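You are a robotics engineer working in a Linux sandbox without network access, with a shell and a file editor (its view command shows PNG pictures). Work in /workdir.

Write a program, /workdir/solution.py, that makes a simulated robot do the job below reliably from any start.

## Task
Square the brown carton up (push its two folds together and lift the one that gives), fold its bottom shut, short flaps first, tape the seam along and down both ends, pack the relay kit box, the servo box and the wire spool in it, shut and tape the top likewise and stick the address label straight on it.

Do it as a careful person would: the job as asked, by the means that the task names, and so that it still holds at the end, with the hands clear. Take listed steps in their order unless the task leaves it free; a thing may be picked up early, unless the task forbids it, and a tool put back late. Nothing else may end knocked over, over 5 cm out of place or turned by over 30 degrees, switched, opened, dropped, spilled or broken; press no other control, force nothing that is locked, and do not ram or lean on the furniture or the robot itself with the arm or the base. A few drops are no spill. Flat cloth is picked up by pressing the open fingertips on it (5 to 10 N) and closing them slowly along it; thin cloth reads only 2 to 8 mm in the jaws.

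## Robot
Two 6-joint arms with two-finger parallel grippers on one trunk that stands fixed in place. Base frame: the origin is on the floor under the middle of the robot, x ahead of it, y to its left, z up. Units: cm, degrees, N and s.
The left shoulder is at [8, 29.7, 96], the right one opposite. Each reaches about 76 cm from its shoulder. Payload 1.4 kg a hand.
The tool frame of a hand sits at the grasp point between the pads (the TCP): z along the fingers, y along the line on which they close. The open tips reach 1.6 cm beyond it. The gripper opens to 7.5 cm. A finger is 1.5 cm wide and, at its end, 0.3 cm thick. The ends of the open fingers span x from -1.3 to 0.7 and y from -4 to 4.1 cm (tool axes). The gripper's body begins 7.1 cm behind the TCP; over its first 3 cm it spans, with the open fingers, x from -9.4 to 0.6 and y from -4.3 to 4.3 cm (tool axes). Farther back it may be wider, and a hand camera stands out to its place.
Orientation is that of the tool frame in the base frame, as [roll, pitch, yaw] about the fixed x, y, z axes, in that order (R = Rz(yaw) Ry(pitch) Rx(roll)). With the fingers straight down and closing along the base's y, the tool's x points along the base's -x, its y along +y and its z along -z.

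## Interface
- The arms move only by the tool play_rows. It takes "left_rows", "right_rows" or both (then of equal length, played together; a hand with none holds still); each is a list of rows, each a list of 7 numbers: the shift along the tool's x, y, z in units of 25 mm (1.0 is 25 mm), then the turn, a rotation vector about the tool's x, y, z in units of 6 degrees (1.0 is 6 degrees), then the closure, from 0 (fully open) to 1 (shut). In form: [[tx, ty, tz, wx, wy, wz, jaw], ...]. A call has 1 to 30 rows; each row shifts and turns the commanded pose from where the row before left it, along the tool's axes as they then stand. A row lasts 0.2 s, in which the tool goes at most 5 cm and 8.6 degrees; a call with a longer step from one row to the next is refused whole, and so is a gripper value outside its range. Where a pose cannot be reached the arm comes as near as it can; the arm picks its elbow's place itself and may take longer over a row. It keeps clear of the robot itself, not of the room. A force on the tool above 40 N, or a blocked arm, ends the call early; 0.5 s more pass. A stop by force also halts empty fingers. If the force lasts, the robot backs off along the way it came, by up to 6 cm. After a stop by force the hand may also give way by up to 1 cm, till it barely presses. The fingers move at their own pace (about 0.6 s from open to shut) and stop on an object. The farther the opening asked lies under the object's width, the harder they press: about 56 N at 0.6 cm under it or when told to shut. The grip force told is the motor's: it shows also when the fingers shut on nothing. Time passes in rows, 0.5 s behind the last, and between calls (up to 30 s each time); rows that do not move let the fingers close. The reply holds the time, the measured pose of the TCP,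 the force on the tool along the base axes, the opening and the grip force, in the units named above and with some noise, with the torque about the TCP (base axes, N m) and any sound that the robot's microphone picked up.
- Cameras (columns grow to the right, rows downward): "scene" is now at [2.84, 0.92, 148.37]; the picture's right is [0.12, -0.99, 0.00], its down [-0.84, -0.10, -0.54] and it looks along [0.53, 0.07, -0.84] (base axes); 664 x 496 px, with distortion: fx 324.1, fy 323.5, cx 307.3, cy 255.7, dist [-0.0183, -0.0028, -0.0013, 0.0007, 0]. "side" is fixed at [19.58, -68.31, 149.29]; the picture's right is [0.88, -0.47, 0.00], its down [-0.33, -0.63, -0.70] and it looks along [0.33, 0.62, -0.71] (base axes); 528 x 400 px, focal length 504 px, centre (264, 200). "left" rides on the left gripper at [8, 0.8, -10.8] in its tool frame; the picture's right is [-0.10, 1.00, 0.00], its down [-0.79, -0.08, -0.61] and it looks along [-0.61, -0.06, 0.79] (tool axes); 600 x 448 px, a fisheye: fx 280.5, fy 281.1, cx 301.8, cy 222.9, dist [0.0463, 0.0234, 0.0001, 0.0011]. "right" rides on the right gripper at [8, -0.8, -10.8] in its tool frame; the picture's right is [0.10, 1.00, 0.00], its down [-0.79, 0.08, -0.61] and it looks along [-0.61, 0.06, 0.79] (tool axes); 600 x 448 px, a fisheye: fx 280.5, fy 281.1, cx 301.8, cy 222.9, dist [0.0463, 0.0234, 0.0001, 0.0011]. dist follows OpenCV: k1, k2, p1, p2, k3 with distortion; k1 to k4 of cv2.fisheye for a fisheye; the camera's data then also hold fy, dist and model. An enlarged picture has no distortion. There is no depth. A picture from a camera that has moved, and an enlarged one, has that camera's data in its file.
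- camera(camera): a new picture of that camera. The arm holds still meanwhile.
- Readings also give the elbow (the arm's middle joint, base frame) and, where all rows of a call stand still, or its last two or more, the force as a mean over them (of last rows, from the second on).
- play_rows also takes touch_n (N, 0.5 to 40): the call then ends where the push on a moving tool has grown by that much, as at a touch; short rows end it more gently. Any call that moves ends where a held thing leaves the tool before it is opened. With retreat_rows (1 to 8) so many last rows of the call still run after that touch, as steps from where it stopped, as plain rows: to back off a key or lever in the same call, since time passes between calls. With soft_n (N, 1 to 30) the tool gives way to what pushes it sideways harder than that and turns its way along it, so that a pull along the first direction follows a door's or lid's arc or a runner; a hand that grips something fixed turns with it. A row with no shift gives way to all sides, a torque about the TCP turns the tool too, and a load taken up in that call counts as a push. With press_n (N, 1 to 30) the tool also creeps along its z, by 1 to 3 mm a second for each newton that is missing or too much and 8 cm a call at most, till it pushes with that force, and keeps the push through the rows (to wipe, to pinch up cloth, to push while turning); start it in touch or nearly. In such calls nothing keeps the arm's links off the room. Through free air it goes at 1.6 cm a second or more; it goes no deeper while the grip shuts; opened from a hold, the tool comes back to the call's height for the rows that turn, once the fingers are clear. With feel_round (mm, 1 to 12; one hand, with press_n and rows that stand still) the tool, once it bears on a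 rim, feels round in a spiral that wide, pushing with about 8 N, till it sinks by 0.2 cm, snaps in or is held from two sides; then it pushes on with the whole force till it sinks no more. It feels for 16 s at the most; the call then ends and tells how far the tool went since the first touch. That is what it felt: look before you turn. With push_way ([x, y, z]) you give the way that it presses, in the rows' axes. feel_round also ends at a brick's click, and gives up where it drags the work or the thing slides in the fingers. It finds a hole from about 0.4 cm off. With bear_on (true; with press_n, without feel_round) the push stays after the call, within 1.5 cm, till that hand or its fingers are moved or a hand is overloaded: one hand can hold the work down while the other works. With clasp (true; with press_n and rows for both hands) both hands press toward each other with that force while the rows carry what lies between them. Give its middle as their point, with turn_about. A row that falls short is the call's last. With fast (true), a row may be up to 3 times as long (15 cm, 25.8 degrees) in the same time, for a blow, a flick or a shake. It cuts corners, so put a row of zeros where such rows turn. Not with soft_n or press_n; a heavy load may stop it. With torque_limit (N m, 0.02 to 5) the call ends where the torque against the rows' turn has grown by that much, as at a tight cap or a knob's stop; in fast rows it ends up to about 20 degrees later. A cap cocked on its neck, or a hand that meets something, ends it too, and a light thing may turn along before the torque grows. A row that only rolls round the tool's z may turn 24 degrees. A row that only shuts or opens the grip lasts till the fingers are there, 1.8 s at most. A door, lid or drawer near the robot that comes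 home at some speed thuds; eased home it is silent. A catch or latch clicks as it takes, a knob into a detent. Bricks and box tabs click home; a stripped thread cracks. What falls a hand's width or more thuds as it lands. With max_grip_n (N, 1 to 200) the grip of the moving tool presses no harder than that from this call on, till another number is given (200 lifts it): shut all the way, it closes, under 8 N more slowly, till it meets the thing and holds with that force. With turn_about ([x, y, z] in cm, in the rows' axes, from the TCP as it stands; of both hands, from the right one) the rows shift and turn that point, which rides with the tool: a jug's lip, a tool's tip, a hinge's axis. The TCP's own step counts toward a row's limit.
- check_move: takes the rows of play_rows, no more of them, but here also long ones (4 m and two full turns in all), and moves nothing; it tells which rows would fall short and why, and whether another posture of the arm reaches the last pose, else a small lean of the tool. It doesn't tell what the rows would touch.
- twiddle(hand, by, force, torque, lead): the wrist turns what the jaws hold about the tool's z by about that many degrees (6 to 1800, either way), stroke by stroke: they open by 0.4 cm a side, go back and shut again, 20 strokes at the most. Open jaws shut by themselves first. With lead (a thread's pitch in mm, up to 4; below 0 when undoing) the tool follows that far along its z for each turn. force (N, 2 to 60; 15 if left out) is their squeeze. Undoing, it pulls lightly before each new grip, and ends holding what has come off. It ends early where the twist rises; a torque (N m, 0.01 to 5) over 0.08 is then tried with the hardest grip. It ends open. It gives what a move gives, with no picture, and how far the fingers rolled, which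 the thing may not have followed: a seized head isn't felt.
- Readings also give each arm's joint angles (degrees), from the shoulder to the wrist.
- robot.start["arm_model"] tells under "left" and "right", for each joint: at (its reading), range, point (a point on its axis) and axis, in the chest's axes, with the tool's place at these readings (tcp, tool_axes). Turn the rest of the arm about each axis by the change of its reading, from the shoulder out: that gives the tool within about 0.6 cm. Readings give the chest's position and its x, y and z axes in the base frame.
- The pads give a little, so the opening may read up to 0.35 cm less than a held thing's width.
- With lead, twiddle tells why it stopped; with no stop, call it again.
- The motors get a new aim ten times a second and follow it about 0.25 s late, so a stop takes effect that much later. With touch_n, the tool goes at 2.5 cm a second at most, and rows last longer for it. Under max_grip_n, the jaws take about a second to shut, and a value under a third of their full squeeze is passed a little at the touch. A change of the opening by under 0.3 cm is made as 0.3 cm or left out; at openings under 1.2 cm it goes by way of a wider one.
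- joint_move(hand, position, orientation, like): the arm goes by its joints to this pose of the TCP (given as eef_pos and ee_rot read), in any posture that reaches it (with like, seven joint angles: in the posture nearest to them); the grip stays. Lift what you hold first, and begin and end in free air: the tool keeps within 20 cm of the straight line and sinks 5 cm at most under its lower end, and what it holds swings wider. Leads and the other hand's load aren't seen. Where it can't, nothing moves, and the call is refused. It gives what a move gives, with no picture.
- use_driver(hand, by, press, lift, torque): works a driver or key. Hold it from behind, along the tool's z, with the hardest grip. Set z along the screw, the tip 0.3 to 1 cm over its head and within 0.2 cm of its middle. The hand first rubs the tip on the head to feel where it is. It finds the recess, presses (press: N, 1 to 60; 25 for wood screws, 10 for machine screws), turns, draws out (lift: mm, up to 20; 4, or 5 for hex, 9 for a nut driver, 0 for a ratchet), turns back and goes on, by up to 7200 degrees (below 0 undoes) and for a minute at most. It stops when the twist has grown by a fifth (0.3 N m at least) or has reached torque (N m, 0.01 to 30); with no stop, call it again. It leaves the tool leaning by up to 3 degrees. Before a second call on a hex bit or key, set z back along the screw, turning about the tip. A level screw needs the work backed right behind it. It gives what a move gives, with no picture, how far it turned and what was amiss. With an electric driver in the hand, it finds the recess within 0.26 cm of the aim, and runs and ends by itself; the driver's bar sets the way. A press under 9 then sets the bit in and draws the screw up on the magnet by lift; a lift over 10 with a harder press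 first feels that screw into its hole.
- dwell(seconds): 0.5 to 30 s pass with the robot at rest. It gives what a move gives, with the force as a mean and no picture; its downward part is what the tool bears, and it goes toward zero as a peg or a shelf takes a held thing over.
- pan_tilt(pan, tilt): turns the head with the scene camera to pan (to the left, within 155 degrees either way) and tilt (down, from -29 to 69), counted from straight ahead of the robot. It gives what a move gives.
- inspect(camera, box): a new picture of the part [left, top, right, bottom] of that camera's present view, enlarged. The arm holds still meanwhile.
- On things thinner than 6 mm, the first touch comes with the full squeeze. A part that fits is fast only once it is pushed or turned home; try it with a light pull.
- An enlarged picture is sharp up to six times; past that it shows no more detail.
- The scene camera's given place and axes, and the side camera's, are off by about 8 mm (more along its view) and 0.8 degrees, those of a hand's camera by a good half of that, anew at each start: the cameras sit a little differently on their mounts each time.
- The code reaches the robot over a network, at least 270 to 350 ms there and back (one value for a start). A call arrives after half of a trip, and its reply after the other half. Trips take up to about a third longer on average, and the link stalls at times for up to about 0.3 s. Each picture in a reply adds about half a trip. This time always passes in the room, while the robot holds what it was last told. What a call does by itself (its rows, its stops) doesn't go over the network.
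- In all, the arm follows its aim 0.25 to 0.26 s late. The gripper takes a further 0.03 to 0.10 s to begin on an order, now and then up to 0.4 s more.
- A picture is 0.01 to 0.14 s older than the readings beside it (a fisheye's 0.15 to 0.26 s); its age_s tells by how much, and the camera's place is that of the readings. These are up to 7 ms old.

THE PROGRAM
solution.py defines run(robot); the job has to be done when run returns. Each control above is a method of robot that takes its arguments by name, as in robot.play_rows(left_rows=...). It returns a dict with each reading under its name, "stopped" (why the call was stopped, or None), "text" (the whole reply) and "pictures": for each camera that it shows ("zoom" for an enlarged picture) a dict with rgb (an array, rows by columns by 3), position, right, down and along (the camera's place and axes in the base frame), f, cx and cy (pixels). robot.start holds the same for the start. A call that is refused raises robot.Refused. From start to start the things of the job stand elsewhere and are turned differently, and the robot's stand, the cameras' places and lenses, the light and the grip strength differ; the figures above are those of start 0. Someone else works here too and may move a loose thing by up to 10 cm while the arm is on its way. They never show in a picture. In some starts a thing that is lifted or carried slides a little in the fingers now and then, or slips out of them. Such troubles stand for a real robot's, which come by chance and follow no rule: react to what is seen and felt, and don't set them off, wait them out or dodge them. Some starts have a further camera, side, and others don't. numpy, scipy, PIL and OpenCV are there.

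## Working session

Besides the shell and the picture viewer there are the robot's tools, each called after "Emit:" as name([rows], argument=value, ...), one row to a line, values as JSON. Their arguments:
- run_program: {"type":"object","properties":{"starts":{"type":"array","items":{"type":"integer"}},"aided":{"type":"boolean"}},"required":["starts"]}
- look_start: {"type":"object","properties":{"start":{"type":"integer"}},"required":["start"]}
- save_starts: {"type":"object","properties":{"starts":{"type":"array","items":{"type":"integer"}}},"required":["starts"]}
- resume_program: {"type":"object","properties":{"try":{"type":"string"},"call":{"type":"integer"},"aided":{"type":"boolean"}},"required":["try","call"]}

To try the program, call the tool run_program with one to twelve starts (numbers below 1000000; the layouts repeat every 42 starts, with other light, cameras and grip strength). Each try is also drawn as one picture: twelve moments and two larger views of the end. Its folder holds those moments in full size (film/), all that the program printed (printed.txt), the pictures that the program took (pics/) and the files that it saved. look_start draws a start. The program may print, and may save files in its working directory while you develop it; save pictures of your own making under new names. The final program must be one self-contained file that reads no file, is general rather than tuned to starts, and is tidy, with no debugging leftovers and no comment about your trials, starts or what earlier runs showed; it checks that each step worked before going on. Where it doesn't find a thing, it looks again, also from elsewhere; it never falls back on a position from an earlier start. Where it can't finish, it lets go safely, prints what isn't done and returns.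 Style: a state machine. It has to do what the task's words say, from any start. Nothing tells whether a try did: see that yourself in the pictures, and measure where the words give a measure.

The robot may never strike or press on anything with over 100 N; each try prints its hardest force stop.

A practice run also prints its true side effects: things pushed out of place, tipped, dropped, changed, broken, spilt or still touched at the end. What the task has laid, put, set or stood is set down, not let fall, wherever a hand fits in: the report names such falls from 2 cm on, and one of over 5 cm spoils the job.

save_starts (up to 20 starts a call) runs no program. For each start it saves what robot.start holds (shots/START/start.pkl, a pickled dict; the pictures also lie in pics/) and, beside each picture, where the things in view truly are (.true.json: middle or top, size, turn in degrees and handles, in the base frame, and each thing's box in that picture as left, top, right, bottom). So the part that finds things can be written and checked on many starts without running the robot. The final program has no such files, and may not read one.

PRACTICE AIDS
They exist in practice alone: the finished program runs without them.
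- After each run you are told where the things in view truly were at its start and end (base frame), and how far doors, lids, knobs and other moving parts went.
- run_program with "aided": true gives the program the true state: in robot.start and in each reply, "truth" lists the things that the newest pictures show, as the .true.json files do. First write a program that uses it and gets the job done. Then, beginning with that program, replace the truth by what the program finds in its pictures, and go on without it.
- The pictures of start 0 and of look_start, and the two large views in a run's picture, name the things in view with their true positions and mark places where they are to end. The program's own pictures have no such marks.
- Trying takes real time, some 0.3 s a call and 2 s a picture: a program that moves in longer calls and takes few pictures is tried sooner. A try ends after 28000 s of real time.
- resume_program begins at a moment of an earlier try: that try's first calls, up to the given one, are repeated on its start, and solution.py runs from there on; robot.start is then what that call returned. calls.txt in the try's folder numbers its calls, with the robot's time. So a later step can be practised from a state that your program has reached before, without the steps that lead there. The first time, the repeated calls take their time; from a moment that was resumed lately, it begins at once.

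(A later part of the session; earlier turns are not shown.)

```bash
cd /workdir && ls runs | tail -20 && wc -l src/*
```

```text
071_start23
071_start24
071_start26
071_start29
071_start31
071_start37
071_start40
071_start7
072_start16
072_start17
072_start21
072_start23
072_start25
072_start30
072_start32
072_start33
072_start34
072_start35
072_start37
072_start40
   130 src/a_geom.py
   138 src/b_arm.py
   195 src/c_motion.py
   187 src/d_shot.py
    95 src/e_carton.py
   149 src/e_fit.py
   150 src/e_things.py
    75 src/f_calibrate.py
   110 src/g_room.py
   254 src/h_plans.py
   244 src/h_tools.py
    38 src/i_eyes.py
   327 src/j_worker.py
   428 src/k_job.py
    42 src/l_run.py
  2562 total
```

```bash
cd /workdir && cat src/k_job.py
```

```text
# ---------------------------------------------------------------- the job

class Job(Worker):
    """The state machine: each state does one step, checks it and names the next state."""

    def __init__(self, robot):
        super().__init__(robot)
        self.bottom_done, self.packer, self.label_twist = False, LEFT, None
        self.drags, self.squeezes, self.refolds, self.regrips, self.shifts = 0, 0, 0, 0, Counter()
        self.to_calibrate = sorted(2 * HANDS)           # each arm has two goes

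    def survey(self):
        self.raise_arms()
        shots = self.eyes.calibrate()
        found = {}
        for name, finder in {'carton': find_flat, **FINDERS}.items():
            found[name] = first_found(map(finder, chain(shots, self.views())))
            if found[name] is None:
                raise Failed('the %s is not to be seen' % name)
        self.carton = Carton(found.pop('carton'), 90, 2)
        self.room.places.update(found)
        shot = max(shots, key=lambda shot: shot.axes[2] @ unit(self.carton.centre - shot.origin))
        known = shot.outline(self.room.boxes()[1:] + [self.carton.hull(), PLATE], 1.2)
        self.room.edge = edge = find_edge(shot, self.carton.centre, known)
        left = rz(edge[2])[:2, 1]
        wall = max([place[:2] @ left + 12 for place in found.values()] + [vec(x, 43) @ left for x in (-15, 15)])
        self.room.places['wall'] = np.r_[edge[:2] + wall * left, edge[2]]
        leaflet = find_leaflet(shot, edge, known)
        if leaflet is not None:
            self.room.places['leaflet'] = leaflet
        self.packer = LEFT if np.mean([found[name][1] for name in ITEMS]) > 0 else RIGHT
        self.raise_arms()
        self.look()
        return 'calibrate'

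    def calibrate(self):
        """Measures how far the next arm stands from its readings."""
        if not self.to_calibrate:
            return 'park_gun'
        hand, flat, views = self.to_calibrate.pop(0), self.carton, []
        for pose in plan_sightings(self.room, flat, hand):
            self.arms.travel({hand: pose}, 0, room=4)
            views.append((self.eyes.from_hand(hand), self.arms.reading(hand)))
        self.raise_arms()
        self.look()
        if np.abs(self.carton.points - flat.points).max() > 1:
            self.to_calibrate.insert(0, hand)
            raise Moved('the carton has been moved')
        errors, self.eyes.hand_mounts[hand], good = find_arm_errors(hand, views, self.carton)
        self.arms.set_errors(hand, errors)
        self.to_calibrate = [other for other in self.to_calibrate if other != hand or not good]
        return 'calibrate'

    # -- squaring up

    def park_gun(self):
        """Lays the gun aside, to make room for the carton and ready for the grip that it is used with."""
        parking = plan_gun_parking(self.room, self.carton)
        if parking is not None and self.gun_home is None:
            self.find('gun')
            self.move_gun(parking)
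        return 'square_up'

    def square_up(self):
        flat, room = self.carton, self.room
        if flat.corner > 30:
            return 'stand_up'
        plan = plan_squaring(room, flat)
        outlook = weakest(plan, lambda: plan_standing(room, squared(flat), 5))
        if not plan or self.drags < 5 and (not outlook or outlook.score < 0.3):
            _, way = first_good(stations(room, flat, SQUARING_PLACE, beside=SQUARING_HANDS),
                                lambda goal: weakest(plan_drag(room, flat, goal), lambda: plan_squaring(room, goal),
                                                     lambda: plan_standing(room, squared(goal), 2)), 1.2)
            if way and (not outlook or way.score > outlook.score + 0.3):
                self.drag(way)
                return 'square_up'
        if not plan:
            raise Failed('there is no room to square the carton up')
        self.lift_fold(plan)
        if self.carton.corner < 30:
            raise Failed('the carton stayed flat')
        return 'stand_up'

    def lift_fold(self, plan):
        """The carton gives only when both fingertips meet the folds between the two boards.

        So they stand on the table: the left ones shut, the right ones opened till the upper finger is as high as its fold."""
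        arms, flat = self.arms, self.carton
        along, R = flat.R[:, 0], {hand: plan.poses[hand][0][1] for hand in HANDS}
        tips = {hand: plan.poses[hand][0][0] + R[hand] @ TIP for hand in HANDS}
        gauge = 1 - ((FOLD_HEIGHT + 0.15 * wrap(-self.squeezes, 3)) / abs(R[RIGHT][2, 1]) - 0.6) / 7.5

        def push(force, tip, down=0):
            forces = {LEFT: 0.9 * force * along - 4 * Z, RIGHT: -force * along - down * Z}
            goals = {hand: pressing(hand, tip_at(at, R[hand]), forces[hand]) for hand, at in ((LEFT, tips[LEFT]), (RIGHT, tip))}
            return arms.play({hand: between(arms.aim[hand], goal, max(4, steps_between(arms.aim[hand], goal, 1.5, 4)))
                              for hand, goal in goals.items()})

        def span():
            return (arms.point(RIGHT) - arms.point(LEFT)) @ along

        arms.travel({hand: tip_at(tips[hand] + 5 * Z, R[hand]) for hand in HANDS}, 1)
        self.still_there()
        self.squeezes += 1
        arms.grip([RIGHT], gauge)
        for below in (0, 0.8, 0.6):
            arms.follow([{hand: tip_at(tips[hand] - below * Z, R[hand]) for hand in HANDS}], step=0.8)
            tips = {hand: vec(*tips[hand][:2], arms.point(hand)[2]) for hand in HANDS}
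        push(0, tips[RIGHT] + 0.45 * Z)
        arms.grip([RIGHT], 1)
        arms.shift(RIGHT, -4.8 * along, step=0.5)
        tips = {hand: vec(*arms.point(hand)[:2], tips[hand][2]) for hand in HANDS}
        push(0, tips[RIGHT] + 1.1 * along + 0.45 * Z)
        arms.grip([RIGHT], gauge)
        push(0, tips[RIGHT] + 1.1 * along, 3)
        fold = tips[RIGHT] + 0.6 * along
        push(8, fold, 3)
        shut = span()
        LOG('set', 8, 0, arms, tips)
        for force, height in ((13, 0), (15, 1.2), (20, 1.6), (25, 2), (29, 2.4)):
            if not push(force, fold + height * Z) or span() < shut - 3:
                break
            LOG('ramp', force, shut - span(), arms, tips)
        for angle, force in ((22, 18), (33, 12), (45, 7)):
            push(force, fold_arc(flat, fold, [angle])[0])
            LOG('arc', angle, shut - span(), arms, tips)
        opened = span() < shut - 3.2
        if opened:
            for angle, force in ((60, 5), (75, 4), (90, 4), (100, 4), (107, 4)):
                push(force, fold_arc(flat, fold, [angle])[0], 2)
                LOG('arc', angle, shut - span(), arms, tips)
            arms.wait(12)
        back = fold_arc(flat, fold, (90, 75, 60, 45) if opened else (30, 15, 6))
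        arms.follow([{LEFT: tip_at(tips[LEFT], R[LEFT]), RIGHT: tip_at(tip + 0.6 * along, R[RIGHT])} for tip in back], step=1)
        arms.follow([{LEFT: tip_at(tips[LEFT] + 2.5 * (Z - 0.7 * along), R[LEFT]),
                      RIGHT: tip_at(back[-1] + 3 * along + 4 * Z, R[RIGHT])}], step=1.5)
        self.raise_arms()
        self.look(squared(flat), flat)

    def drag(self, plan):
        """Slides the flat carton under two fingertips, making up for what the soft joints leave undone."""
        arms, ahead = self.arms, dict.fromkeys(HANDS, np.zeros(3))

        def above(step, height):
            return {hand: (poses[step][0] + height * Z, poses[step][1]) for hand, poses in plan.poses.items()}

        def pressed(step):
            return {hand: pressing(hand, (p + ahead[hand], R), -7 * Z) for hand, (p, R) in above(step, 0).items()}

        arms.travel(above(0, 4), 1)
        self.still_there()
        self.drags += 1
        arms.follow([above(0, 0.5), pressed(0)], step=0.8)
        goals = {hand: arms.point(hand) + poses[3][0] - poses[0][0] for hand, poses in plan.poses.items()}
        arms.follow([pressed(step) for step in (1, 2, 3)], step=0.8)
        for _ in range(3):
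            ahead = {hand: ahead[hand] + np.clip(goals[hand] - arms.point(hand), -1.5, 1.5) * (X + Y) for hand in HANDS}
            arms.follow([pressed(3)], step=0.5)
        arms.follow([above(3, 0.5), above(3, 4)], step=1)
        self.raise_arms()
        self.look(plan.goal, self.carton)

    def stand_up(self):
        """Tips the lying carton so that its working end is on top."""
        if self.carton.tilt:
            self.by_flaps(self.bring(TIPPING_PLACE, lambda c: plan_standing(self.room, c, 30 if c is self.carton else 2), -0.3))
        if self.carton.tilt:
            raise Failed('the carton did not stand up')
        return 'pick' if self.bottom_done else 'true_up'

    def true_up(self):
        """Bends the corner creases past square until the tube stays square."""
        for seconds in (4, 15, 30):
            off = self.carton.corner - 90
            if abs(off) < 5:
                break
            corner = WIDEST_CORNER + 3 if off < 0 else 60 - off / 2
            plan = self.bring(FLAP_PLACE, lambda c: plan_shear(self.room, c, corner), 0.3, 60)
            self.by_flaps(plan, 7, seconds)
        if abs(self.carton.corner - 90) > 9:
            raise Failed('the carton will not stay square')
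        return 'fold_short'

    # -- folding and taping

    def fold_short(self):
        """Folds both short flaps in and pinches them against their walls till they set."""
        for _ in range(2):
            if self.carton.flaps[SHORT].min() > 85 or self.carton.flaps[LONG].max() > 30:
                return 'fold_long'
            plan = self.bring(FLAP_PLACE, lambda c: plan_short(self.room, c), 0.7)
            self.approach(plan, 1 - PINCH_OPEN / 7.5)
            self.play(plan, range(1, 5), step=1.2)
            self.arms.grip(HANDS, 1 - PINCH_SHUT / 7.5)
            self.arms.wait(30)
            self.arms.grip(HANDS, 1 - PINCH_OPEN / 7.5)
            self.play(plan, [5], step=1.5)
            self.raise_arms()
            self.look(self.carton.folded(SHORT, 90), refolded=True)
        if self.carton.flaps[SHORT].min() < 75:
            raise Failed('a short flap springs back too far')
        return 'fold_long'

    def fold_long(self):
        """Folds one long flap down and holds it till it sets, while the other hand backs the carton."""
        enough = 44 - 4 * self.refolds
        if self.carton.flaps[LONG].min() > enough:
            self.refolds = 0
            return 'fetch_gun'
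        self.bring(TAPING_PLACE, lambda c: weakest(plan_long(self.room, c), lambda: plan_tape(self.room, c) or Plan(-0.3, None)))
        walls, arms = facing_walls(self.carton, LONG), self.arms
        hand = RIGHT if self.carton.flaps[walls[RIGHT]] <= enough else LEFT
        poses = plan_long(self.room, self.carton).poses
        arc, backing = poses[hand][:6], poses[OTHER[hand]][6]
        off = backing[0] + 2 * self.carton.outward(walls[OTHER[hand]]), backing[1]
        arms.travel({hand: arc[0], OTHER[hand]: off}, 1)
        self.still_there()
        arms.line(OTHER[hand], backing, step=0.7)
        force = vec(0, 4, 0)
        for angle in (*range(0, 91, 10), *[90, 100, 108][:1 + self.refolds]):
            axes = self.carton.folded([walls[hand]], angle).axes[4 + walls[hand]] * vec(1, -1, 1)
            tip = flap_arc(self.carton, walls[hand], [angle], LONG_RADIUS)[0]
            arms.line(hand, pressing(hand, tip_at(tip, arc[0][1]), axes @ force), step=0.6)
            force = np.clip(force + 3.5 * (tip - arms.point(hand)) @ axes, (-5, 2, -3), (5, 20, 6))
        arms.wait(25)
        arms.line(OTHER[hand], off, step=0.7)
        arms.line(hand, *arc[:0:-1], step=1.2)
        self.raise_arms()
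        self.look(self.carton.folded([walls[hand]], 52), refolded=True)
        if self.carton.flaps[walls[hand]] <= enough:
            self.refolds += 1
            raise Failed('a long flap springs back too far')
        return 'fold_long'

    def fetch_gun(self):
        self.find('gun')
        self.bring(TAPING_PLACE, lambda c: plan_tape(self.room, c), 0.3)
        for _ in range(3):
            plan = plan_gun_grasp(self.room, self.carton, self.room.places['gun'], WORK_GRIP)
            if plan and plan.score > 0.6:
                self.take_gun(WORK_GRIP)
                self.arms.line(RIGHT, laden(plan.poses[RIGHT][2], WORK_GRIP), step=1.5)
                return 'tape'
            parking = plan_gun_parking(self.room, self.carton)
            if parking is not None:
                self.move_gun(parking)
        raise Failed('the gun cannot be taken in hand')

    def tape(self):
        """The left hand holds the flaps down while the gun runs up the far end, along the seam and down the near end."""
        arms, plan = self.arms, plan_tape(self.room, self.carton)
        if not plan:
            raise Failed('there is no room to tape the carton')
        shut, left = self.carton.folded(WALLS, 90), plan.poses[LEFT]
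        stroke = Stroke(arms, self.eyes, shut)
        arms.travel({RIGHT: stroke.command(*GUN_COURSE[0])})
        self.check_hold(RIGHT)
        stroke.go(*GUN_COURSE[0])
        if not stroke.sight() and self.regrips < 2:
            self.regrips += 1
            raise Failed('the gun has slipped in the hand')
        self.regrips = 0
        arms.travel({LEFT: left[0]}, 0)
        self.still_there()
        arms.line(LEFT, left[1], step=0.6)
        arms.line(LEFT, left[2], pressing(LEFT, left[2], -18 * Z), step=0.4, jaw=0.35, jaws_over=(0, 0.5))
        if arms.point(LEFT)[2] > shut.on_top(0, 0)[2] + 2:
            raise Failed('the long flaps do not close')
        level = stroke.up_far_end()
        arms.line(LEFT, left[2], left[1], step=0.6)
        arms.line(LEFT, left[3], step=1, jaw=1)
        arms.line(LEFT, pressing(LEFT, left[4], -15 * Z), step=0.5)
        finished = stroke.down_near_end(level)
        arms.line(LEFT, left[4], left[3], step=0.6)
        self.raise_arms(LEFT)
        self.set_down(RIGHT)
        self.raise_arms()
        if taped_share(self.look(shut), self.carton) < 0.9 or not finished:
            self.carton = self.carton.folded(LONG, 60)
            raise Failed('the tape is not laid all along')
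        return 'return_gun' if self.bottom_done else 'turn_over'

    def turn_over(self):
        """Lays the carton on its side, open end toward the robot."""
        if self.carton.tilt == 0:
            self.by_clasp(self.bring(TIPPING_PLACE, lambda c: abs(c.place[2] + 90) < 25 and plan_clasp(self.room, c, c.but(tilt=-90)), 0.7))
        if self.carton.tilt != -90:
            raise Failed('the carton did not tip over')
        self.carton, self.bottom_done = self.carton.other_end(), True
        return 'stand_up'

    # -- packing

    def unpacked(self):
        return next((name for name in ITEMS if name not in self.carton.contents), None)

    def take_item(self, name, plan, grip):
        (hand, poses), = plan.poses.items()
        self.take_up(hand, name, grip, poses, grip_width(name, grip))
        self.arms.line(hand, poses[2], step=1.5)
        return hand

    def pick(self):
        name, hand = self.unpacked(), self.packer
        if name is None:
            return 'fold_short'
        self.find(name)
        self.carton = self.carton.facing(PACKING_PLACE[hand][2])
        spots = stations(self.room, self.carton, PACKING_PLACE[hand])[:10]
        if self.shifts[name] < 3 and not any(packing_picks(self.room, spot, name, hand) for spot in spots):
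            return 'shift'
        if slots_for(self.carton, name)[0, 1] < 0:
            return 'turn_round'
        plan = self.bring(PACKING_PLACE[hand], lambda c: plan_item(self.room, c, name, hand), 0.3)
        self.take_item(name, plan, plan.goal)
        return 'put'

    def turn_round(self):
        """Turns the carton so that the next slot comes to the side away from the packing arm, where the hand has room."""
        ideals = [PACKING_PLACE[self.packer] + angle * Z for angle in (180, -180, 140, -140, 110, -110)]
        goals = [goal for ideal in ideals for goal in stations(self.room, self.carton, ideal, 0)[:4]]
        _, plan = first_good(goals, lambda goal: plan_carry(self.room, self.carton, goal))
        if not plan:
            raise Failed('there is no room to turn the carton round')
        self.by_flaps(plan)
        return 'pick'

    def shift(self):
        """Sets a thing that lies badly for packing down in a better spot."""
        name = self.unpacked()
        plan = self.bring(PACKING_PLACE[self.packer], lambda c: plan_shift(self.room, c, name, self.packer), 0.1)
        grip, spot = plan.goal
        self.shifts[name] += 1
        self.set_down(self.take_item(name, plan, grip), spot)
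        self.raise_arms()
        return 'pick'

    def put(self):
        (hand, (name, grip, _)), = self.held.items()
        plan = plan_put(self.room, self.carton, name, hand, grip)
        if not plan:
            raise Failed('there is no room for the %s in the carton' % name)
        self.approach(plan, None)
        self.check_hold(hand)
        self.play(plan, range(1, 5), step=1)
        self.play(plan, [5], step=0.6)
        self.let_go(hand, self.arms.opening(hand) + LET_GO)
        self.play(plan, range(4, -1, -1), step=1.2)
        return 'check_in'

    def check_in(self):
        """Looks into the carton for the thing that was handled last."""
        name = self.unpacked()
        self.raise_arms()
        seen = find_inside(self.look(), self.carton, name)
        if seen is not None:
            slot = min(slots_for(self.carton, name), key=lambda slot: np.linalg.norm(slot - seen))
            self.carton = self.carton.but(contents={**self.carton.contents, name: slot if np.linalg.norm(slot - seen) < 3.5 else seen})
        return 'pick'

    # -- finishing

    def return_gun(self):
        self.find('gun')
        aim = home = self.gun_home
        for leeway in (1, 1, 1.3, 1.6):
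            place = self.room.places['gun']
            if np.linalg.norm(placed(ROLL, place) - placed(ROLL, home)) < 2.5 * leeway and abs(wrap(place[2] - home[2])) < 14 * leeway:
                return 'peel'
            self.move_gun(aim)
            aim = aim + np.clip(wrap(home - self.room.places['gun']), (-2, -2, -10), (2, 2, 10))
        raise Failed('the gun is not back in its place')

    def peel(self):
        self.find('label')
        plan, arms = self.bring(TAPING_PLACE, lambda c: plan_label(self.room, c), 0.4), self.arms
        arms.travel({LEFT: plan.poses[LEFT][0]}, 0.35)
        self.play(plan, (1, 2), step=0.5)
        arms.grip([LEFT], 1)
        self.play(plan, (3, 4, 5), step=0.5)
        self.label_twist, arms.load[LEFT] = plan.goal, in_tool(Grip(np.zeros(3), plan.goal), LABEL_BALLS)
        return 'stick'

    def sticking(self):
        plan = plan_stick(self.room, self.carton, self.label_twist)
        if not plan:
            raise Failed('there is no room to stick the label on')
        return plan.poses[LEFT], plan.poses[RIGHT]

    def stick(self):
        """Lays the label on the carton, pins its far end and lets go of its near end."""
        arms, (left, right) = self.arms, self.sticking()
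        if arms.opening(LEFT) > 0.6:
            return 'smooth'
        arms.travel({LEFT: left[0]})
        if find_label(self.eyes.close_up(placed(FEED_HEIGHT * Z, self.room.places['label']), 14)) is not None:
            arms.load[LEFT] = ()
            return 'peel'
        self.still_there()
        arms.line(LEFT, *left[1:5], step=0.5)
        arms.load[LEFT] = ()
        arms.travel({RIGHT: right[4]}, 1)
        arms.line(RIGHT, right[5], pressing(RIGHT, right[5], -6 * Z), step=0.5)
        arms.line(LEFT, left[5], step=0.15, jaw=0.84, jaws_over=(0, 1))
        arms.line(LEFT, *left[6:], step=0.5)
        arms.line(RIGHT, right[5], right[4], step=0.7)
        return 'smooth'

    def smooth(self):
        """Presses the middle and the near end of the label down."""
        self.raise_arms(LEFT)
        pin, R = self.sticking()[1][5]
        for x in (0, -4):
            spot = pin + (x - PINNING[5][0]) * self.carton.R[:, 0], R
            above = spot[0] + 3 * Z, R
            self.arms.travel({RIGHT: above}, 1)
            self.arms.line(RIGHT, spot, pressing(RIGHT, spot, -6 * Z), spot, above, step=0.5)
        return 'check_label'

    def check_label(self):
        self.raise_arms()
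        label = find_stuck_label(self.look(), self.carton)
        if label is None:
            raise Failed('the label is not to be seen on the carton')
        print('%s: the label is %.0f degrees off the seam.' % ('Done' if abs(label[2]) < 10 else 'Not done', abs(label[2])))
        return None
```

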